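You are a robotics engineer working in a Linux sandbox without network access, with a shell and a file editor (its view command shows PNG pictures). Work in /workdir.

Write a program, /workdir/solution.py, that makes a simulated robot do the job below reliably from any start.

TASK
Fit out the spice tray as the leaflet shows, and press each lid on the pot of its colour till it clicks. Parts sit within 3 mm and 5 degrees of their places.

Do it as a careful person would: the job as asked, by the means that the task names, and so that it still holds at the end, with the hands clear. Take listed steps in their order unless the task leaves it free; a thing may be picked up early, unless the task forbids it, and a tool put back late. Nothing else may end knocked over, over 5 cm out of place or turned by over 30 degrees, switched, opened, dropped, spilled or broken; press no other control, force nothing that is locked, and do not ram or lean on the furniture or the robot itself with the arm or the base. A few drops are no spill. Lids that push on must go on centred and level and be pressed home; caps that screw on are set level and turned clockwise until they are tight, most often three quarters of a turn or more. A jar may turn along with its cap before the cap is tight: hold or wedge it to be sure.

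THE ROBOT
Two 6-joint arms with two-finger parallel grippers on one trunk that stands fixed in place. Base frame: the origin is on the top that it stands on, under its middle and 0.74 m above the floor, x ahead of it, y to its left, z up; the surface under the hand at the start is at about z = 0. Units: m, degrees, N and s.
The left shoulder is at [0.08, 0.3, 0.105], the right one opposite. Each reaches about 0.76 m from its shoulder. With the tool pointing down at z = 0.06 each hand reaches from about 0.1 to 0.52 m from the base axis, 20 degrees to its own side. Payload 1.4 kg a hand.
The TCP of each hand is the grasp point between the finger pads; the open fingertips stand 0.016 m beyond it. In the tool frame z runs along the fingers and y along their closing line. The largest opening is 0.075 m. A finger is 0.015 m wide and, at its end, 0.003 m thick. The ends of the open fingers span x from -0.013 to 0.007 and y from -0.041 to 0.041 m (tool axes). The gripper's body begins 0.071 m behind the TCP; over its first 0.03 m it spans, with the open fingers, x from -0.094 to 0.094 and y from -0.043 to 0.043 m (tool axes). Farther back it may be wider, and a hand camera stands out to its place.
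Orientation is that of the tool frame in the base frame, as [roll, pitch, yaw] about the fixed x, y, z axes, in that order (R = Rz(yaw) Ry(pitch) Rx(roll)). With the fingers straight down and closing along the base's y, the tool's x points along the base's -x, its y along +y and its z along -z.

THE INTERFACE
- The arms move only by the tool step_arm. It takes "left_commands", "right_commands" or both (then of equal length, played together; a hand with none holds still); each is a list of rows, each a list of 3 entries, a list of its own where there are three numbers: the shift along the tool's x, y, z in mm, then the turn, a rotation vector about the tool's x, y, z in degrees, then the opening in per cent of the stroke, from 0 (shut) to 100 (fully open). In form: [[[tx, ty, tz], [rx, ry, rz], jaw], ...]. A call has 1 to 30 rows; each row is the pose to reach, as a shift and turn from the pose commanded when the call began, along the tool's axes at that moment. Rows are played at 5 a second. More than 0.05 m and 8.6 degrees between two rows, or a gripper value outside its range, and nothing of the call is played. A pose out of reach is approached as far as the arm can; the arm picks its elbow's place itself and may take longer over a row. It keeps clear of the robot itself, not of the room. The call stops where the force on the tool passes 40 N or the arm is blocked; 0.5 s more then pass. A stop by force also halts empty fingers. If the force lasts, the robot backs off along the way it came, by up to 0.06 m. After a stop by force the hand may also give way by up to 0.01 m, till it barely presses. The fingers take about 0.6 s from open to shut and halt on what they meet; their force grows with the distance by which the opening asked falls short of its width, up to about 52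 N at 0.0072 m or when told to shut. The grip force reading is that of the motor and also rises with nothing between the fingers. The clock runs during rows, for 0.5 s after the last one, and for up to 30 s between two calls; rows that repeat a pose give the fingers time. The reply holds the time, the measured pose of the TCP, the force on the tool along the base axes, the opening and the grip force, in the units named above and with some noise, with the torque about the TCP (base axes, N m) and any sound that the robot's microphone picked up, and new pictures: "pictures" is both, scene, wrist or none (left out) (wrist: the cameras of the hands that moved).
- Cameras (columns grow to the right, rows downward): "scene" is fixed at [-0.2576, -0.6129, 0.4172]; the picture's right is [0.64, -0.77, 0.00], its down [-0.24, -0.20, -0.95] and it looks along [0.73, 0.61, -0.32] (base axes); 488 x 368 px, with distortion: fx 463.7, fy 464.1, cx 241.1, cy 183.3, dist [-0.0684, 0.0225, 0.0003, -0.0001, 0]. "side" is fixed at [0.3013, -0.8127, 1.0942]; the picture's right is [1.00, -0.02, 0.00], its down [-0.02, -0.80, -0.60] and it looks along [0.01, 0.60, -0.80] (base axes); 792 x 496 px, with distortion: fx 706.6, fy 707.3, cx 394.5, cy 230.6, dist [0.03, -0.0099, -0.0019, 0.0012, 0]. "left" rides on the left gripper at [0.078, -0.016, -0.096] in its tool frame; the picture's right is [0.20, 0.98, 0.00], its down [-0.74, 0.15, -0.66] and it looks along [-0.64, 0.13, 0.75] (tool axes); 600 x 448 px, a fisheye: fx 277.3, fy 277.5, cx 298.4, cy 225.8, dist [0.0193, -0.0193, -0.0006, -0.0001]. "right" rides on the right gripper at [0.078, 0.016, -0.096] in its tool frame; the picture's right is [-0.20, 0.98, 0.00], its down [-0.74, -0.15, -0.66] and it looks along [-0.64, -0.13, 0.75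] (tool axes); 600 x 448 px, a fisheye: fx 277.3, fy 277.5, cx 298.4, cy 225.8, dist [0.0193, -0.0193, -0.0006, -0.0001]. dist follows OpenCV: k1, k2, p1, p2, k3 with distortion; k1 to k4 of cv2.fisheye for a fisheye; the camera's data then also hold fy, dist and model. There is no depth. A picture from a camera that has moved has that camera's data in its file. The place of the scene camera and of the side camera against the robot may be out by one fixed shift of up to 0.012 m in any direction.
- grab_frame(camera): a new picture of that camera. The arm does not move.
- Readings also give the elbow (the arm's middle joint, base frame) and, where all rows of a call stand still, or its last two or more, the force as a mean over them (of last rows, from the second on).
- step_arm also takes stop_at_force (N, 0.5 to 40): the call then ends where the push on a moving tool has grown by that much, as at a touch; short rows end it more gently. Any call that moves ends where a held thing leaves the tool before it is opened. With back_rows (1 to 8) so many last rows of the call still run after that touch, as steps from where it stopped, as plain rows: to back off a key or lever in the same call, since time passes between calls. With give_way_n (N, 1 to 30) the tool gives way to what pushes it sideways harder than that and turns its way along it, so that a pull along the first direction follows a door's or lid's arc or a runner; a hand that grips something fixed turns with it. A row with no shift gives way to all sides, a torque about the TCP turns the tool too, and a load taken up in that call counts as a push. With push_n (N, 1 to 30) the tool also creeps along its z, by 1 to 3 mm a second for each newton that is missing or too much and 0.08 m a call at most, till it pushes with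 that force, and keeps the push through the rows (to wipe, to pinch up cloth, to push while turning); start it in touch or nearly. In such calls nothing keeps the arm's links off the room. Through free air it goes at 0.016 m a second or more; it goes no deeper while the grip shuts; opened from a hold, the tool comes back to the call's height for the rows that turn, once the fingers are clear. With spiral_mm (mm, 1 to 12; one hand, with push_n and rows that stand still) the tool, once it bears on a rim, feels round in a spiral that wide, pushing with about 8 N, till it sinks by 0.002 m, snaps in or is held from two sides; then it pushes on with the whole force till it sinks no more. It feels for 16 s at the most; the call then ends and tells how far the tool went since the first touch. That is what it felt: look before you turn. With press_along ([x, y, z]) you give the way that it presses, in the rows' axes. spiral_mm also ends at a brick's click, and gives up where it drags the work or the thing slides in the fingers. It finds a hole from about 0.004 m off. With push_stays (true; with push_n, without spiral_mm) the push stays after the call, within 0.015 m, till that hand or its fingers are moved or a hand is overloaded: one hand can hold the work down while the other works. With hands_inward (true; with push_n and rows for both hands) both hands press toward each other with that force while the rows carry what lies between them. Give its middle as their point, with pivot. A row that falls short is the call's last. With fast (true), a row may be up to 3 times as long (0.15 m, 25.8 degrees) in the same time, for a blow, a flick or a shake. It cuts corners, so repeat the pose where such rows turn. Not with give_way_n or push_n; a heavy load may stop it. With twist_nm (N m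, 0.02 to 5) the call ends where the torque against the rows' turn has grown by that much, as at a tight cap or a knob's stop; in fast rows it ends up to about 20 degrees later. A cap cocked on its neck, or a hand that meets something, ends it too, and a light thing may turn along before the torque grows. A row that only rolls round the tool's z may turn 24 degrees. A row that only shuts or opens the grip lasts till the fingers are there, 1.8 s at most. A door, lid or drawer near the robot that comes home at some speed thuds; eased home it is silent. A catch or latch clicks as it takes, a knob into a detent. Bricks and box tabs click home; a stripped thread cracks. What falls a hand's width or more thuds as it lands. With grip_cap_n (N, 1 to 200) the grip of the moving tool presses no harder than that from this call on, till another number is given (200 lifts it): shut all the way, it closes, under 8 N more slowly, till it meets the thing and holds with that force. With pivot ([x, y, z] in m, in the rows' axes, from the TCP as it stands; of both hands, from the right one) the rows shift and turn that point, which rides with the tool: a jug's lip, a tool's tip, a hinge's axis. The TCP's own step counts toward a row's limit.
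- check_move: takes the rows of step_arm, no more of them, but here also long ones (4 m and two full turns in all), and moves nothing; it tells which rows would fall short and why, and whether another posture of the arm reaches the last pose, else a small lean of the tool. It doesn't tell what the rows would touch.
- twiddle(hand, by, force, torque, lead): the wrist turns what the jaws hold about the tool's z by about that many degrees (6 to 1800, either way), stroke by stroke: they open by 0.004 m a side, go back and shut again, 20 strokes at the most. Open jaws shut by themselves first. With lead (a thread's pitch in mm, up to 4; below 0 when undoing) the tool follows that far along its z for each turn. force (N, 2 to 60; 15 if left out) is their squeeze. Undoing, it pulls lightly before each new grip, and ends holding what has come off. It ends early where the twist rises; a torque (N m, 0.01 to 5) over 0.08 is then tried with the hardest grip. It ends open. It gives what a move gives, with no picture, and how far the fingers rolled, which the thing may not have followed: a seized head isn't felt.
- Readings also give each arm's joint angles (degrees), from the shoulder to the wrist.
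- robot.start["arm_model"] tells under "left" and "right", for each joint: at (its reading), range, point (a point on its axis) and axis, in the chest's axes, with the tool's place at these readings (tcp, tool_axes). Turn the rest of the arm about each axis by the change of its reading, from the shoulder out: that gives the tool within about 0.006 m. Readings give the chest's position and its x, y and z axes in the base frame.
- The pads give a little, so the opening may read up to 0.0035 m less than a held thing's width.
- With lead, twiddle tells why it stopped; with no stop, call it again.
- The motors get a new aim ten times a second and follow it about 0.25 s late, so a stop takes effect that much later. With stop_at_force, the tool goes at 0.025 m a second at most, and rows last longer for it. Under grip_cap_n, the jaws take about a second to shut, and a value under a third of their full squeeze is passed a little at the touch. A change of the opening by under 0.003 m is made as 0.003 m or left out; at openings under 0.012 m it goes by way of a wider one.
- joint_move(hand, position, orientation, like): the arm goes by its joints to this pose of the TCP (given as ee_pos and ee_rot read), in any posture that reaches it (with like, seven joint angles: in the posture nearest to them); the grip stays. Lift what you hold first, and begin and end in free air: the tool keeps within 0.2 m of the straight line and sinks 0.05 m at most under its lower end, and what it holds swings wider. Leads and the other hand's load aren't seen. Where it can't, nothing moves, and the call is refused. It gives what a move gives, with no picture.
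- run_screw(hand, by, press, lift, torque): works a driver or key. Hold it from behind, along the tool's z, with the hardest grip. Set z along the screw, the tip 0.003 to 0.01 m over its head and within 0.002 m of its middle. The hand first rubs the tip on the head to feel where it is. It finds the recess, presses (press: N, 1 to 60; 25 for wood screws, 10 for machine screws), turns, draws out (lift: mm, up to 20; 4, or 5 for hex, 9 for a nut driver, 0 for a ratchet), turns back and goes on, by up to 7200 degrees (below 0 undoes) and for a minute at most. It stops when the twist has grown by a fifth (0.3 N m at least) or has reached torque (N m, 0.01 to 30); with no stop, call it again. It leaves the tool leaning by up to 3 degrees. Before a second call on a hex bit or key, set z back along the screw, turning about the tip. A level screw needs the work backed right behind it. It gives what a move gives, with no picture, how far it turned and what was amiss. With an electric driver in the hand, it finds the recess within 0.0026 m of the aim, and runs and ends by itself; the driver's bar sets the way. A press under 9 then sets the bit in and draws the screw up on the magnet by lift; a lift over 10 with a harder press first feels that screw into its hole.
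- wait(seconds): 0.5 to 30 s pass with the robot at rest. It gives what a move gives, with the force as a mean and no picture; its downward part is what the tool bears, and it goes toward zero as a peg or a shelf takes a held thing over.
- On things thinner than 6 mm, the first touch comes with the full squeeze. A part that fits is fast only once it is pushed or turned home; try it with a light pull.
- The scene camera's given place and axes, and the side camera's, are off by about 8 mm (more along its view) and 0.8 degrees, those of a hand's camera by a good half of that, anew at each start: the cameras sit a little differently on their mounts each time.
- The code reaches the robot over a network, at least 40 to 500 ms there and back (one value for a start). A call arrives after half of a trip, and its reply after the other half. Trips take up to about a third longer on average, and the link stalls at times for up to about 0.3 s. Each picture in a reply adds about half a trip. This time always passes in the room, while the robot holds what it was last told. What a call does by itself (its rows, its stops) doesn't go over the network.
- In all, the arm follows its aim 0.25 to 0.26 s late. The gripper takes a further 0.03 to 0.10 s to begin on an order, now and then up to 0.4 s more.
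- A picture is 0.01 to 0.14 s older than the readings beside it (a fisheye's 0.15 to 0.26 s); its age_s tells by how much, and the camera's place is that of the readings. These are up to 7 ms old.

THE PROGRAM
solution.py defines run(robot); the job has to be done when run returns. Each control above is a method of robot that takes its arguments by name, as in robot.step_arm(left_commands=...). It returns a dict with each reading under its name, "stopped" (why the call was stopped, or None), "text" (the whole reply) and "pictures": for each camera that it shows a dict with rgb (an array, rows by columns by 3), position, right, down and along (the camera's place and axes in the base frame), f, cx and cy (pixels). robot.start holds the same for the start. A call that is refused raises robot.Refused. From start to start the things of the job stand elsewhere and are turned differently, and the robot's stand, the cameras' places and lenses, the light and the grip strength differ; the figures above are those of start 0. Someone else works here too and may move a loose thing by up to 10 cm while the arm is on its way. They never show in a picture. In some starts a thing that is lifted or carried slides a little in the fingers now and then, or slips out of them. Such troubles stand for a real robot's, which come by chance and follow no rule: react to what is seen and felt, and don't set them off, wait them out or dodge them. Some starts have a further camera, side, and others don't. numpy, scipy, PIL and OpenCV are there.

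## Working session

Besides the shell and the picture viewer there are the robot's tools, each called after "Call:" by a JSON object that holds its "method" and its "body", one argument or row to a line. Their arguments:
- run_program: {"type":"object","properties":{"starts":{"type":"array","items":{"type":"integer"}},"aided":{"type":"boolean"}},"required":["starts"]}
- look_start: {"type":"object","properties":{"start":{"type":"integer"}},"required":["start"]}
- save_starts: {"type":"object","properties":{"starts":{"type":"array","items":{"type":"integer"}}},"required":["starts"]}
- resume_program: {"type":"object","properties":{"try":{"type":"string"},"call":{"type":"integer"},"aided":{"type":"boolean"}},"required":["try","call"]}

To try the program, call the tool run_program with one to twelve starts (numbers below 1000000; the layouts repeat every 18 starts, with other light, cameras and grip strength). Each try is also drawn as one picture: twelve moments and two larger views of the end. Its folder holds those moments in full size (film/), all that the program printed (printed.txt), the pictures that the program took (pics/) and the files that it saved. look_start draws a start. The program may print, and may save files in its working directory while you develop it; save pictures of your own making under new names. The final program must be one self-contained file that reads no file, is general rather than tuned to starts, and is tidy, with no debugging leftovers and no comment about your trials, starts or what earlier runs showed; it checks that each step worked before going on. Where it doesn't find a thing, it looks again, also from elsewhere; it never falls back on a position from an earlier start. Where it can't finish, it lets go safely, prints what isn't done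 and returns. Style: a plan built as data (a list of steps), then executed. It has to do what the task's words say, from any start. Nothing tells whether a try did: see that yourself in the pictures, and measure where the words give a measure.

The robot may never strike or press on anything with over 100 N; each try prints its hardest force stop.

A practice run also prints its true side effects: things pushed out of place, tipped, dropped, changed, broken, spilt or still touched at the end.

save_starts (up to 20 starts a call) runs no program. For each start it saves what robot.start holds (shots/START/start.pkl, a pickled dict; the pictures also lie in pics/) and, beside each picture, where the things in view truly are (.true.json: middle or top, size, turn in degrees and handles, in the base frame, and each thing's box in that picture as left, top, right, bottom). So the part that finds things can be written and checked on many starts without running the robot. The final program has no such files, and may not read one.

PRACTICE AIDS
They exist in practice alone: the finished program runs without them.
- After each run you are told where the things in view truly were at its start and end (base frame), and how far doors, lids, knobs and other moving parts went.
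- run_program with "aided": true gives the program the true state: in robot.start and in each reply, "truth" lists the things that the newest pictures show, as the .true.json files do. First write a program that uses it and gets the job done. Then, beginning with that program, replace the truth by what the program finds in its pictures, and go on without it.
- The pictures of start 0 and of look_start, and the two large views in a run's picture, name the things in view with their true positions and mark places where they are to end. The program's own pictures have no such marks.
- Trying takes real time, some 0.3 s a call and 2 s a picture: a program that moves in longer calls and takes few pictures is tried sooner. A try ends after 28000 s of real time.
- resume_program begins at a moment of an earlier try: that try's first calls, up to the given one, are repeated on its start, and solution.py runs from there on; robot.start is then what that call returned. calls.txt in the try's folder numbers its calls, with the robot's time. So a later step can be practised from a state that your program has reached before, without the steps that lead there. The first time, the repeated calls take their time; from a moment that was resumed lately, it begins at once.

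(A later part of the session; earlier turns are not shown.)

```bash
cd /workdir && cat src/c_vision.py src/d_search.py src/f_calibration.py
```

```text
# ---------------------------------------------------------------- pictures

class View:
    """A picture of a hand's camera, with the state of the arm when it was taken."""

    def __init__(self, arm, picture):
        self.arm, self.joints, self.width = arm, arm.joints, arm.width
        self.correction = np.eye(4)
        self.focal = np.array([picture["f"], picture["fy"]])
        self.centre = np.array([picture["cx"], picture["cy"]])
        self.lens = np.r_[picture["dist"][::-1], 1]
        self.image = cv2.GaussianBlur(picture["rgb"].astype(np.float32), (0, 0), 0.6)
        self.image *= arm.balance
        self.masks = {held: self.open_to(held) for held in (False, True)}
        self.likeness = classify(self.image, self.masks[False])

    @property
    def tool(self):
        return self.arm.chain.forward(self.joints + self.arm.offsets)

    @property
    def pose(self):
        return self.correction @ self.tool @ self.arm.mount

    def project(self, points):
        """The pixels of points that are given in the camera's frame."""
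        aside = np.hypot(points[..., 0], points[..., 1]) + 1e-12
        angle = np.arctan2(aside, points[..., 2])
        bent = angle * np.polyval(self.lens, np.minimum(angle, 1.3) ** 2)
        return points[..., :2] * (bent / aside)[..., None] * self.focal + self.centre

    def rays(self, pixels):
        """The directions of pixels in the camera's frame."""
        offset = (pixels - self.centre) / self.focal
        angle = bent = norm(offset)[..., None]
        for _ in range(5):
            angle = bent / np.polyval(self.lens, np.minimum(angle, 1.3) ** 2)
        return np.concatenate([unit(offset) * np.sin(angle), np.cos(angle)], -1)

    def cover(self, mask, points, grow=0):
        """Clear the patch of a mask that points in the camera's frame span."""
        if len(points):
            outline = cv2.convexHull(self.project(points).round().astype(np.int32))
            cv2.fillConvexPoly(mask, outline, 0)
            cv2.polylines(mask, [outline], True, 0, 1 + 2 * grow)

    def open_to(self, held=False):
        """1 where the hand does not hide the room (or a thing that it holds), else 0."""
        mask = np.zeros(self.image.shape[:2], np.float32)
        cv2.circle(mask, tuple(self.centre.round().astype(int)), IMAGE_RADIUS, 1, -1)
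        mask[[0, -1]] = mask[:, [0, -1]] = 0
        for part in hand_screens(self.arm.side, self.width, held):
            self.cover(mask, carry(inverse(self.arm.mount), part), 2)
        return mask


IMAGE_RADIUS = 282


def sample(image, pixels):
    """An image's values at pixels; 0 outside it."""
    flat = pixels.reshape(-1, pixels.shape[-2], 2).astype(np.float32)
    values = cv2.remap(image, flat[..., 0], flat[..., 1], cv2.INTER_LINEAR)
    return values.reshape(pixels.shape[:-1] + image.shape[2:])


# How each material looks.  Glow grows with saturation and brightness; tint is saturation
# without the noise of dark pixels; shade is brightness, without highlights, against that around.
LOOKS = {
    "wood": dict(hue=(29, 48), saturation=(0.28, 0.58), brightness=(0.27, 9)),
    "hollow": dict(hue=(28.5, 42), saturation=(0.44, 9), brightness=(-1, 0.38)),
    "tray": dict(hue=(16, 28.5), saturation=(0.42, 9), glow=(-1, 0.96)),
    "any wood": dict(hue=(-15, 58), saturation=(0.28, 9)),
    "paper": dict(saturation=(-1, 0.17), brightness=(0.5, 9)),
    "board": dict(saturation=(-1, 0.12), brightness=(0.17, 0.47)),
    "green": dict(hue=(105, 150), saturation=(0.31, 9)),
    "yellow": dict(hue=(39, 58), saturation=(0.52, 9), glow=(0.85, 9)),
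    "red": dict(hue=(-15, 12), saturation=(0.3, 9)),
    "black": dict(tint=(-1, 0.15), shade=(-1, 0.64)),
    "orange": dict(hue=(12, 30), saturation=(0.4, 9), glow=(0.92, 9)),
    "blue": dict(hue=(200, 240), saturation=(0.3, 9))}
SOFTNESS = dict(hue=5, saturation=0.1, brightness=0.12, glow=0.12, tint=0.08, shade=0.25)


def classify(image, mask):
    """For each material, how much each pixel looks like it, from 0 to 1."""
    hue, saturation, value = cv2.split(cv2.cvtColor(image / 255, cv2.COLOR_RGB2HSV))
    around = cv2.blur(value * mask, (141, 141)) / (cv2.blur(mask, (141, 141)) + 1e-6)
    traits = dict(hue=(hue + 60) % 360 - 60, saturation=saturation, brightness=value,
                  glow=saturation + 0.6 * value, tint=saturation * value / (value + 0.05),
                  shade=cv2.morphologyEx(value, cv2.MORPH_OPEN, np.ones((5, 5))) / (around + 1e-6))
    return {material: np.prod([
        np.clip(0.5 + np.minimum(traits[name] - low, high - traits[name]) / SOFTNESS[name], 0, 1)
        for name, (low, high) in look.items()], 0) for material, look in LOOKS.items()}


# ---------------------------------------------------------------- fitting models to pictures

def pixel_normals(view, local, points, tangents):
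    """The pixels of edge points, and the directions across the edges there."""
    pixels = view.project(carry(local, points))
    ahead = unit(view.project(carry(local, points + 0.1 * MM * tangents)) - pixels)
    return pixels, ahead[:, ::-1] * [1, -1]


def hidden(view, rays, depths, others, motion):
    """Which points (rays in the camera's frame, and depths) lie behind other things.

    The things in the tray are taken along by a motion.
    """
    behind = np.zeros(len(rays), bool)
    for other in others:
        camera = inverse(motion @ other.pose if other.placed else other.pose) @ view.pose
        towards, turned = other.middle - origin(camera), rotate(camera, rays)
        near = norm(np.cross(turned, towards)) < other.radius
        if near.any():
            behind[near] |= other.cast(origin(camera), turned[near])[0] < depths[near] - MM
    return behind


def visible_edges(view, thing, pose, others):
    """Points on the edges that a view shows clearly, their directions and the two materials."""
    local = inverse(view.pose) @ pose
    eye = origin(inverse(local))
    points, tangents = map(np.concatenate, zip(*(
        edge for solid in thing.solids for edge in solid.edges(eye, thing.step))))
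    pixels, across = pixel_normals(view, local, points, tangents)
    probes = view.rays(pixels + np.array([-1.5, -0.04, 0.04, 1.5])[:, None, None] * across)
    depth, material, face = (values.reshape(4, -1) for values in
                             thing.cast(eye, probes.reshape(-1, 3) @ local[:3, :3]))
    sharp = thing.colour != "wood"      # a divider's edges are rounded: only its outline is clear
    surface, distance = 3 * material + face * sharp, norm(points - eye)
    keep = ((abs(depth[1:3].min(0) - distance) < 2 * MM)
            & ((surface[1] != surface[2]) | sharp & (abs(depth[1] - depth[2]) > 3 * MM))
            & (surface[0] == surface[1]) & (surface[2] == surface[3])
            & (sample(view.masks[thing is view.arm.load], pixels) > 0.9))
    motion = pose @ inverse(thing.pose) if thing.kind == "tray" and thing.pose is not None else np.eye(4)
    keep[keep] = ~hidden(view, probes[1, keep], distance[keep], others, motion)
    return points[keep], tangents[keep], material[1:3, keep]


def seek_edges(view, pixels, across, sides, span):
    """How far from each pixel its edge lies, and how clear it is.

    Over a wide span the edge is where the expected materials meet, over a narrow one
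    where the colour changes most.
    """
    offsets = np.arange(-span - 2, span + 2.1, 0.5)
    lines = pixels[:, None] + offsets[:, None] * across[:, None]
    if span > 3:
        profile = sum(sample(view.likeness[MATERIALS[m]], lines)
                      * (1.0 * (sides[1] == m) - (sides[0] == m))[:, None]
                      for m in set(sides.ravel()) - {0}) + 0 * lines[..., 0]
        strength = sum(np.roll(profile, -k, 1) - np.roll(profile, k, 1) for k in (2, 4)) / 1.5
    else:
        sideways = (across[:, ::-1] * [1, -1])[:, None]
        profile = sum(sample(view.image, lines + k * sideways) for k in (-1, 0, 1)) / 3
        strength = (norm(np.roll(profile, -1, 1) - np.roll(profile, 1, 1))
                    / (norm(profile) + 100) - 0.012) / 0.04
    best = 4 + (strength * np.exp(-0.5 * (offsets / span) ** 2))[:, 4:-4].argmax(1)
    before, peak, after = (strength[np.arange(len(best)), best + k] for k in (-1, 0, 1))
    refined = np.clip((after - before) / np.maximum(2 * peak - before - after, 1e-6), -2, 2)
    return offsets[best] + refined / 4, np.clip(peak, 0, 1)


def fit_edges(views, edges_of, pose, anchor, spread, spans):
    """Move a pose till its edges lie on those in the views.

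    The spread tells how far the pose may be out along and about the anchor's axes.
    Returns the pose and the share of its edges that the views bear out.
    """
    step, stiffness = np.zeros(6), np.diag(np.array(spread) ** -2.0)
    for span in spans:
        poses = np.array([anchor @ from_step(step + nudge) @ inverse(anchor) @ pose
                          for nudge in 1e-4 * np.eye(7, 6, -1)])
        found = []
        for view in views:
            local = inverse(view.pose) @ poses
            points, tangents, sides = edges_of(view, poses[0])
            if len(points):
                pixels, across = pixel_normals(view, local[0], points, tangents)
                slopes = dot(view.project(carry(local[1:], points)) - pixels, across).T / 1e-4
                found.append((slopes, *seek_edges(view, pixels, across, sides, span)))
        if sum(len(part[0]) for part in found) < 20:
            return pose, 0.0
        slopes, gaps, clarity = map(np.concatenate, zip(*found))
        change = np.zeros(6)
        for width in span * np.array([1, 0.6, 0.4, 0.3, 0.2, 0.2, 0.2, 0.2]):
            weights = clarity / (1 + ((gaps - slopes @ change) / width) ** 2) / (span / 2) ** 2
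            change = np.linalg.solve(slopes.T * weights @ slopes + stiffness,
                                     slopes.T * weights @ gaps - stiffness @ step)
        step += change
    support = np.mean(clarity * (abs(gaps - slopes @ change) < 0.4 * span))
    return anchor @ from_step(step) @ inverse(anchor) @ pose, support


def fit(views, thing, pose, spread, others, spans, axes=np.eye(4)):
    """Fit a thing to views; the spread is in mm and degrees, along and about the given axes."""
    anchor = frame(axes[:3, :3], origin(pose @ shift(thing.middle)))
    return fit_edges(views, lambda view, now: visible_edges(view, thing, now, others), pose,
                     anchor, np.array(spread) * np.repeat([MM, DEG], 3), spans)


def refit(views, thing, guesses, spread, others, axes=np.eye(4)):
    """Fit a thing to close views from guess after guess, till two fits agree on a good pose."""
    fits = []
    for guess in guesses:
        fits += [fit(views, thing, guess, spread, others, spans, axes)
                 for spans in ((12, 7, 4, 3, 2, 2), (3, 3, 3, 2, 2))]
        fits.sort(key=score_of, reverse=True)
        (best, support), (rival, _) = fits[:2]
        if support > 0.7 and norm(origin(best - rival)) < MM:
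            break
    return fits[0]


def scattered(pose, radius):
    """A pose, and a ring of poses round it."""
    return shift(np.r_[[0 * Z], radius * Tube.circle(1, 1)]) @ pose


# ---------------------------------------------------------------- searching for things

# The ways in which each kind of thing may rest: its tilt in degrees, and the height under it.
RESTS = {
    "tray": [(0, 0)],
    "long divider": [(0, BOARD_TOP), (0, BOARD_TOP), (90, 0), (90, BOARD_TOP)],
    "pot": [(0, 0), (0, BOARD_TOP), (30, 0), (30, 0), (90, 0), (90, 0), (90, BOARD_TOP), (180, 0)],
    "lid": [(0, 0), (0, BOARD_TOP), (25, 0), (45, 0), (60, 0), (60, 0), (135, 0), (135, BOARD_TOP)]}
RESTS["short divider"] = RESTS["long divider"]
SURE = 0.55             # the merit of a pose that needs no second look
PLAUSIBLE = 0.3
GAUDY = ("wood", "hollow", "green", "yellow", "red", "orange", "blue")
MAP_STEP = 4 * MM
MAP_POINTS = np.stack(np.meshgrid(np.arange(0.08, 0.66, MAP_STEP), np.arange(-0.58, 0.58, MAP_STEP),
                                  [0.0], indexing="ij"), -1)[:, :, 0]


def unexplained(view, others):
    """1 where a view shows neither its arm nor one of the other things, else 0."""
    mask, chain, camera = view.masks[False].copy(), view.arm.chain, inverse(view.pose)
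    upper_arm = carry(camera @ chain.link(view.joints, 2), np.linspace(*chain.points[1:3], 12))
    bodies = [centre + 45 * MM * unit(np.cross(centre, Tube.circle(1, 0.4))) for centre in upper_arm]
    bodies += [carry(camera @ other.pose, other.corners) for other in others
               if other.kind not in ("board", "box")]
    for points in bodies:
        view.cover(mask, points[unit(points)[:, 2] > 0.3])
    return mask


def chart(views, masks, material, height, unseen=0.0):
    """A map of the table: how far the views show a material at a height over each spot."""
    total = seen = 0
    for view, mask in zip(views, masks):
        points = carry(inverse(view.pose), MAP_POINTS + height * Z)
        weight = sample(mask, view.project(points)) / norm(points) ** 2
        total += weight * sample(view.likeness[material], view.project(points))
        seen += weight
    return (total + 3 * unseen) / (seen + 3)


def likely_spots(views, masks, thing):
    """The spots of the table where the views show patches of a thing's colours and size."""
    spots, size, height = [], thing.radius / MAP_STEP, 30 * MM
    for material, count in [(thing.colour, 5)] + [("wood", 3)] * (thing.kind == "pot"):
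        share = chart(views, masks, material, height)
        contrast = cv2.GaussianBlur(share, (0, 0), size / 3) - cv2.GaussianBlur(share, (0, 0), size)
        for _ in range(count):
            for spot in spots + [view.arm.chain.base + 40 * MM * X for view in views]:
                contrast[norm((MAP_POINTS - spot)[..., :2]) < (45 if spot[2] else 55) * MM] = 0
            if contrast.max() > 0.01:
                spots.append(MAP_POINTS[np.unravel_index(contrast.argmax(), share.shape)] + height * Z)
    return spots


def coverage(views, masks, thing, poses, spot):
    """For each material and pose: how much of it is in view, and how much of that looks right."""
    seen, right = np.zeros((2, len(MATERIALS), len(poses)))
    for view, mask in zip(views, masks):
        local = (inverse(view.pose) @ poses).astype(np.float32)
        for material, points, normals in thing.skin:
            points = carry(local, points.astype(np.float32))
            facing = -dot(normals.astype(np.float32) @ np.swapaxes(local[:, :3, :3], 1, 2), points)
            pixels = view.project(points)
            area = (np.maximum(facing, 0) / norm(points) ** 3 * sample(mask, pixels)
                    * norm(spot - origin(view.pose)))
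            seen[MATERIALS.index(material)] += area.sum(1)
            right[MATERIALS.index(material)] += dot(area, sample(view.likeness[material], pixels))
    return seen, right


def best_rests(views, masks, thing, spot):
    """The poses near a spot that agree best with the views, by a narrowing random search."""
    def poses_of(states):
        x, y, yaw, tilt, level = states.T
        poses = shift(np.c_[x, y, 0 * x]) @ turn(Z, yaw) @ turn(X, tilt) @ shift(-thing.middle)
        return thing.rested(poses, level)

    random = np.random.default_rng(0)
    rests = np.array(RESTS[thing.kind]) * [DEG, 1]
    count, reach = 100, 0.3 * thing.radius
    spread = np.array([reach, reach, 0.5, 12 * DEG, 2 * MM]) * np.ones((len(rests), 1, 5))
    spread[abs(np.sin(2 * rests[:, 0])) < 0.01, :, 3] = 0
    states = np.concatenate([random.normal(spot[:2], reach, (len(rests), count, 2)),
                             random.uniform(-np.pi, np.pi, (len(rests), count, 1)),
                             rests[:, None].repeat(count, 1)], -1)
    for narrowing in (0.6, 0.4, 0.25, 0.15, 0.1, 0.06, 0.04, 0):
        seen, right = coverage(views, masks, thing, poses_of(states.reshape(-1, 5)), spot)
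        scores = (right - 0.4 * seen).sum(0).reshape(states.shape[:2])
        scores /= 0.6 * seen.sum(0).max() + 1e-9
        leading = np.argsort(-scores.max(1))[:max(3, round(narrowing * 12))]
        leading = leading[scores.max(1)[leading] >= scores.max() - narrowing / 2 - 0.08]
        best = np.argsort(-scores[leading], 1)[:, :5, None]
        states, spread = np.take_along_axis(states[leading], best, 1), spread[leading]
        states = np.concatenate([states, random.normal(states.repeat(14, 1), narrowing * spread)], 1)
    return poses_of(states[:, 0])[scores[leading].max(1) > 0.05]


def likelihood(thing, pose, others):
    """1 for a pose in which a thing rests on the table or a board, less for a stranger one."""
    corners = carry(pose, thing.corners)
    level = corners * [1, 1, 0] + BOARD_TOP / 2 * Z
    outside = np.min([FAR + 0 * level[:, 0]] + [other.distance(carry(inverse(other.pose), level))
                                                for other in others if other.kind == "board"], 0)
    sunk = np.min(corners[:, 2] - BOARD_TOP * (outside < -6 * MM)) < -10 * MM
    afloat = np.min(corners[:, 2] - BOARD_TOP * (outside < 6 * MM)) > 10 * MM
    astray = corners[:, 0].min() < 0.1      # among the robot's feet
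    return (0.65 if sunk or afloat or astray else 1) * (0.75 if tilt_of(pose) > 120 * DEG else 1)


def merit_of(views, masks, thing, pose, others):
    """How well a pose bears up, from 0 to about 1: by its edges, colours and surroundings."""
    centre = origin(pose @ shift(thing.middle))
    seen, right = (sums[:, 0] for sums in coverage(views, masks, thing, pose[None], centre))
    paint, least = MATERIALS.index(thing.colour), 0.1 * thing.radius ** 2
    colours = right.sum() / (seen.sum() + 5 * least) * right[paint] / (seen[paint] + 5 * least)
    supports, weights, spills = [], [], []
    for view, mask in zip(views, masks):
        middle = origin(inverse(view.pose) @ shift(centre))
        ring = unit(np.cross(middle, Tube.circle(1, 0.2))) * thing.radius
        weights.append(sample(mask, view.project(middle + 0.6 * ring)).mean() / norm(middle) + 1e-9)
        spills.append(sample(view.likeness[thing.colour] * mask, view.project(middle + 1.3 * ring)).mean())
        supports.append(fit([view], thing, pose, (2, 2, 2, 1, 1, 1), others, (3, 2))[1])
    edges = np.average(np.array(supports) * (1 - np.array(spills)) ** 2, 0, weights)
    return np.sqrt(colours) * edges * likelihood(thing, pose, others)


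def polish(pose, merit, views, masks, thing, others):
    """Try other tilts of a round thing whose pose is in doubt; return the best pose and its merit."""
    random = np.random.default_rng(0)
    for attempt in range(24 * thing.round):
        if not 0.15 < merit < SURE:
            break
        centre = shift(origin(pose @ shift(thing.middle)))
        step = random.normal(0, [2.5 * MM, 2.5 * MM, MM, 14 * DEG, 14 * DEG, 0])
        trial, _ = fit([views[attempt % len(views)]], thing, centre @ from_step(step) @ inverse(centre) @ pose,
                       (3, 3, 1, 10, 10, 3), others, (3, 3, 3, 2))
        pose, merit = max((pose, merit), (trial, merit_of(views, masks, thing, trial, others)), key=score_of)
    return pose, merit


def search(views, thing, others, spots=None):
    """Find a thing in views, anywhere or near given spots: its likeliest pose and its merit."""
    masks = [unexplained(view, others) for view in views]
    best = None, 0.0, [], []
    for spot in spots or likely_spots(views, masks, thing):
        ring = spot + thing.radius / 2 * Tube.circle(1, 1)
        worth = np.array([sample(mask, view.project(carry(inverse(view.pose), ring))).mean()
                          / norm(spot - origin(view.pose)) for view, mask in zip(views, masks)])
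        chosen = [i for i in np.argsort(-worth) if worth[i] > max(1, 0.4 * worth.max())
                  and views[i].arm is views[worth.argmax()].arm][:3]
        close, clear = [views[i] for i in chosen], [masks[i] for i in chosen]
        for pose in best_rests(close, clear, thing, spot) if chosen else ():
            tilting = 6 if abs(np.sin(2 * tilt_of(pose))) > 0.1 else 1
            pose, _ = fit(close, thing, pose, (3, 3, 2, tilting, tilting, 3), others, (4, 3, 3))
            best = max(best, (pose, merit_of(close, clear, thing, pose, others), close, clear), key=score_of)
        if best[1] > SURE:
            break
    return polish(*best, thing, others)


def find_fixture(views, fixture, poses, inner, outer):
    """Find a fixture by its border: the views show it at the inner points (mm), and not at the outer.

    Returns it in a list, which is empty if none of the poses is borne out.
    """
    contrast = 0
    for view in views:
        pixels = view.project(carry(inverse(view.pose) @ poses, np.r_[inner, outer] * MM))
        seen = np.minimum(*np.split(sample(view.masks[False], pixels), 2, 1))
        contrast += dot(seen, np.subtract(*np.split(sample(view.likeness[fixture.colour], pixels), 2, 1)))
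    fixture.pose = poses[contrast.argmax()]
    LOG(fixture.name, origin(fixture.pose) / MM, contrast.max() / len(inner))
    return [fixture] if contrast.max() > 0.8 * len(inner) else []


def find_leaflet(views):
    x, y, yaw = grid(np.arange(0.42, 0.68, 0.005), np.arange(-0.25, 0.25, 0.01), [-4, 0, 4])
    poses = shift(np.c_[x, y, 0 * x]) @ turn(Z, (90 + yaw) * DEG) @ turn(X, 30 * DEG)
    borders = [along(np.array([(-side, 0, 90), (-side, 0, foot), (side, 0, foot), (side, 0, 90)]), 12)
               for side, foot in ((201, 7), (219, -7))]
    return find_fixture(views, make_leaflet(), poses, *borders)


def find_box(views):
    x, y = grid(np.arange(0.25, 0.52, 0.004), np.arange(-0.64, -0.38, 0.004))
    borders = [along(np.array([(inward, -100, 0), (inward, -inward, 0), (200, -inward, 0)]), 12)
               for inward in (4, -4)]
    return find_fixture(views, make_box(), shift(np.c_[x, y, 0 * x]), *borders)


def find_board(views, depth, others):
    """The board of the given depth (mm) on the side of the arm that took the views."""
    board = make_board(depth)
    masks = [unexplained(view, others) * (1 - np.max([view.likeness[material] for material in GAUDY], 0))
             for view in views]
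    evidence = chart(views, masks, "board", BOARD_TOP, 0.6) - 0.6
    span = np.arange(-50, 51) * MAP_STEP
    patch = np.stack(grid(span, span, [BOARD_TOP / 2]), -1)
    options = []
    for yaw in np.arange(-21, 22, 3) * DEG:
        gaps = board.distance(carry(turn(Z, -yaw), patch)).reshape(len(span), -1)
        score = cv2.filter2D(evidence, -1, 2.0 * (gaps < 0) - (gaps < 16 * MM), borderType=cv2.BORDER_REPLICATE)
        score[MAP_POINTS[..., 1] * views[0].arm.outward < 0] = -np.inf
        spot = MAP_POINTS[np.unravel_index(score.argmax(), score.shape)]
        options.append((score.max(), shift(spot) @ turn(Z, yaw)))
    pose = max(options, key=lambda option: option[0])[1]
    board.pose, _ = fit(views, board, pose, (4, 4, 1, 0.3, 0.3, 2), others, (8, 5, 4))
    return board


# ---------------------------------------------------------------- calibration

def calibrate_camera(arm, picture):
    """Find where the camera truly sits on the hand, from the open fingers in its picture."""
    view = View(arm, picture)
    outlines = FINGER_OUTLINES if arm.outward > 0 else FINGER_OUTLINES[::-1]
    points, tangents = [], []
    for sign, corners in zip((1, -1), at_fingers(outlines, view.width)):
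        for a, b, count in zip(corners, corners[1:], (6, 18, 12, 2, 5, 22)):
            points += list(np.linspace(a, b, count + 2)[1:-1])
            tangents += [sign * unit(b - a)] * count
    points, tangents = np.array(points), np.array(tangents)

    grey = np.median(view.image[GREY_PATCH])
    bright = view.image.mean(2)
    dull = np.exp(-(np.ptp(view.image, axis=2) / (3 + 0.1 * bright)) ** 2)
    dark = (dull * np.clip(3 - bright / grey, 0, 1)).astype(np.float32)
    _, across = pixel_normals(view, inverse(arm.mount), points, tangents)
    shifts = np.stack(grid(*[np.arange(-17.5, 17.6, 1.25) * MM] * 3), -1)
    pixels = view.project(carry(inverse(arm.mount) @ shift(shifts), points))
    scores = (sample(dark, pixels - 2.5 * across) - sample(dark, pixels + 2.5 * across)).mean(1)
    tool, support = fit_edges([view], lambda *_: (points, tangents, None),
                              view.tool @ shift(shifts[scores.argmax()]), view.pose,
                              [5 * MM] * 3 + [0.4 * DEG] * 3, (3, 3, 2, 2, 1.5, 1.5))
    if support > 0.4:
        arm.mount = inverse(tool) @ view.pose
    return support > 0.4


def calibrate_joints(arms, sightings):
    """Find the joints' offsets from sightings of the level tray; return its pose and the misfit.

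    A sighting is a view and the tray's pose in the frame of its camera.
    """
    def tray_pose(values):
        return shift([*values[:2], 0]) @ turn(Z, values[2])

    def misfit(values):
        for arm, offsets in zip(arms, values[3:].reshape(-1, 6)):
            arm.offsets = offsets
        errors = np.array([to_step(inverse(tray_pose(values)) @ view.pose @ seen)
                           for view, seen in sightings]) / np.repeat([0.8 * MM, 0.3 * DEG], 3)
        return np.r_[errors.ravel() / (1 + errors.ravel() ** 2 / 9) ** 0.25, values[3:] / (1.5 * DEG)]

    first = sightings[0][0].pose @ sightings[0][1]
    guess = np.r_[origin(first)[:2], heading(first[:3, 0]), np.zeros(6 * len(arms))]
    values = least_squares(misfit, guess).x
    LOG("calibration", np.sqrt(np.mean(misfit(values) ** 2)), abs(misfit(values)).max(), values[3:] / DEG)
    return tray_pose(values), np.mean(misfit(values) ** 2)
```

```bash
cd /workdir && cat dev/devtail.py dev/x_full.py dev/x_a.py build.py dev/ed.py dev/chk.py; ls runs | tail -30
```

```text
# ======== development only ========
import pickle as _pickle, time as _time, os as _os, types as _types, glob as _glob
np.set_printoptions(precision=2, suppress=True, linewidth=200)
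class _Proxy:
    def __init__(s, robot):
        s._r = robot; s.start = robot.start; s.Refused = robot.Refused; s.n = 0
        s.f = open('log.pk', 'wb'); _pickle.dump(('start', {}, robot.start), s.f)
        s.last = robot.start; DEV['robot'] = s
    def __getattr__(s, name):
        def call(**kw):
            r = getattr(s._r, name)(**kw); s.n += 1; s.last = r
            _pickle.dump((name, kw, r), s.f); s.f.flush()
            if r.get('truth'): TRUTH.update({(t['name'] if t['name'] != 'short divider' else t['name'] + str(i)): t for i, t in enumerate(r['truth'])})
            return r
        return call
TRUTH = {}; DEV = {}
class _P(_pickle.Pickler):
    def persistent_id(s, o):
        if isinstance(o, _Proxy): return ('robot',)
        if isinstance(o, (type, _types.FunctionType)) and globals().get(o.__name__) is o: return ('g', o.__name__)
        if isinstance(o, View): return ('none',)
        if isinstance(o, dict) and 'pictures' in o and 'clock' in o and o['pictures']: return ('v', {k: v for k, v in o.items() if k != 'pictures'})
class _U(_pickle.Unpickler):
    def persistent_load(s, p): return DEV.get('robot') if p[0] == 'robot' else globals()[p[1]] if p[0] == 'g' else p[1] if p[0] == 'v' else None
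def checkpoint(tag, state):
    n = DEV['robot'].n
    with open('ck_%s_%d.pk' % (tag, n), 'wb') as f: _P(f).dump((n, state))
    LOG('checkpoint', tag)
def restore(run, tag):
    f = sorted(_glob.glob('/workdir/runs/%s*/ck_%s_*.pk' % (run, tag)))[0]
    n, state = _U(open(f, 'rb')).load()
    if DEV.get('robot'): DEV['robot'].n = n
    b = state[0]
    if not hasattr(b, 'witness'):
        b.witness = None
        st = _pickle.load(open(_glob.glob('/workdir/runs/%s*/log.pk' % run)[0], 'rb'))[2]
        for a in b.arms: a.chain = Chain(st, a.side)
    for t in b.fixtures + b.parts + [b.tray]:
        t.tried = [x for x in getattr(t, 'tried', []) if isinstance(x, tuple)]
    for t in b.parts + [b.tray]:
        new = make_tray() if t.kind == 'tray' else make_pot(t.colour) if t.kind == 'pot' else make_lid(t.colour) if t.kind == 'lid' else make_divider(t.kind)
        for k, v in new.__dict__.items():
            if k not in ('pose', 'merit', 'placed', 'tried') or k not in t.__dict__: setattr(t, k, v)
    for t in b.fixtures:
        for so in t.solids: so.blunt = False
    for a in b.arms: a.fell_short = False
    return state
def md(s): return np.r_[s[:3] / MM, s[3:] / DEG]
def LOG(*a):
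    r = DEV['robot']
    with open('dev.txt', 'a') as f: print('[%d t%.0f]' % (r.n, r.last.get('clock', 0)), *a, file=f)
def overlay(v, items, scale=2, box=None, g=.75):
    a = (255 * (np.clip(v.image, 0, 255) / 255) ** g).astype(np.uint8); x0, y0, x1, y1 = box or (0, 0, 600, 448)
    x0 = max(0, x0); y0 = max(0, y0)
    a = cv2.resize(a[y0:y1, x0:x1], None, fx=scale, fy=scale, interpolation=cv2.INTER_CUBIC)
    for th, pose, oth in items:
        p, _, _ = visible_edges(v, th, pose, oth)
        for u in v.project(carry(inverse(v.pose) @ pose, p)) if len(p) else ():
            c = (int(round((u[0] - x0 + .5) * scale - .5)), int(round((u[1] - y0 + .5) * scale - .5))); cv2.circle(a, c, 1 if scale > 2 else 0, (0, 255, 255), -1)
    return a
def note(what, thing, view, pose, *scores):
    if 'robot' not in DEV: return
    if what in ('stock', 'find'):
        if what == 'stock' and pose is None: return
        LOG(what, thing.name, None if pose is None else (origin(pose @ shift(thing.middle)) / MM).round(0), None if pose is None else 'tilt %.0f' % (tilt_of(pose) / DEG), np.array(scores)); return
    before = view.tool @ view.arm.grip if what == 'load' else thing.pose
    anchor = frame(view.tool[:3, :3] if what == 'load' else np.eye(3), origin(before @ shift(thing.middle)))
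    LOG(what, thing.name, view.arm.side[0], 'moved', md(to_step(inverse(anchor) @ pose @ inverse(before) @ anchor)).round(1), 'z %.1f tilt %.1f' % (pose[2, 3] / MM, tilt_of(pose) / DEG), np.array(scores))
    with open('fits.pk', 'ab') as f: _pickle.dump((DEV['robot'].n, what, thing.name, view.arm.side, view.pose, view.tool, before, pose, scores), f)
def MARK(bench, plan):
    if 'robot' in DEV: checkpoint('s%d' % (24 - len(plan)), (bench, plan))
def carry_on(robot, run, k, stop=99):
    robot = _Proxy(robot); bench, plan = restore(run, 's%d' % k); plan = plan[-(24 - k):]
    MARK(bench, plan)
    while plan and 24 - len(plan) < stop and persist(bench, plan[0].skill, plan[0]):
        plan.pop(0); MARK(bench, plan)
    persist(bench, withdraw)
def old_plan(bench, k):
    plan = make_plan(); parts = list(dict.fromkeys(s.part for s in plan)); m = dict(zip(parts, bench.parts))
    return [replace(s, part=m[s.part], base=m.get(s.base)) for s in plan][k:]
def go_on(robot, run, tag, k, stop=99):
    robot = _Proxy(robot); bench, _ = restore(run, tag); plan = old_plan(bench, k)
    MARK(bench, plan)
    while plan and 24 - len(plan) < stop and persist(bench, plan[0].skill, plan[0]):
        plan.pop(0); MARK(bench, plan)
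    persist(bench, withdraw)
_run = run
def run(robot): _run(_Proxy(robot))

def run(robot): go_on(robot,'026_start46','s0',0,6)
import sys,glob
def source(): return ''.join(open(f).read() for f in sorted(glob.glob('/workdir/src/*.py'))).rstrip()+'\n'
if __name__=='__main__':
    s=source(); open('/workdir/dev/sol.py','w').write(s)
    if len(sys.argv)>1:
        s+=open('/workdir/dev/devtail.py').read()+open(sys.argv[1]).read()
    open('/workdir/solution.py','w').write(s); print(s.count('\n'),'lines')
def sub(path, old, new, count=1):
    p='/workdir/src/'+path+'.py'; s=open(p).read()
    assert s.count(old)>=1, (path, old[:60])
    assert count!=1 or s.count(old)==1, ('many', path, old[:60])
    open(p,'w').write(s.replace(old,new))
def between(path, a, b, new):
    p='/workdir/src/'+path+'.py'; s=open(p).read(); i=s.index(a); j=s.index(b,i) if b else len(s)
    open(p,'w').write(s[:i]+new+s[j:])
# usage: python dev/chk.py "48: 273 -36 -1  217 -6 272 -8 329 -8 216 -63 272 -64 328 -65" ...   (tray x y yaw; red yellow green blue orange black)
import sys, numpy as np
P=np.array([(-56,28),(0,28),(56,28),(-56,-28),(0,-28),(56,-28)])
for a in sys.argv[1:]:
    s,r=a.split(':'); v=np.array(r.split(),float); c,yaw,p=v[:2],np.radians(v[2]),v[3:].reshape(-1,2)
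    R=np.array([[np.cos(yaw),-np.sin(yaw)],[np.sin(yaw),np.cos(yaw)]]); l=(p-c)@R
    sg=min((1,-1),key=lambda k:np.abs(l-k*P).sum()); e=np.linalg.norm(l-sg*P,axis=1)
    print(s,'sign',sg,'errors',e.round(1),'max %.1f'%e.max())
022_start0
023_start0
024_start0
025_start36
025_start38
025_start40
025_start41
026_start42
026_start43
026_start44
026_start45
026_start46
026_start47
027_start46
028_start46
029_start48
029_start52
029_start54
029_start55
030_start56
030_start67
030_start69
030_start71
031_start0
032_start74
032_start76
032_start77
032_start85
032_start87
032_start89
```

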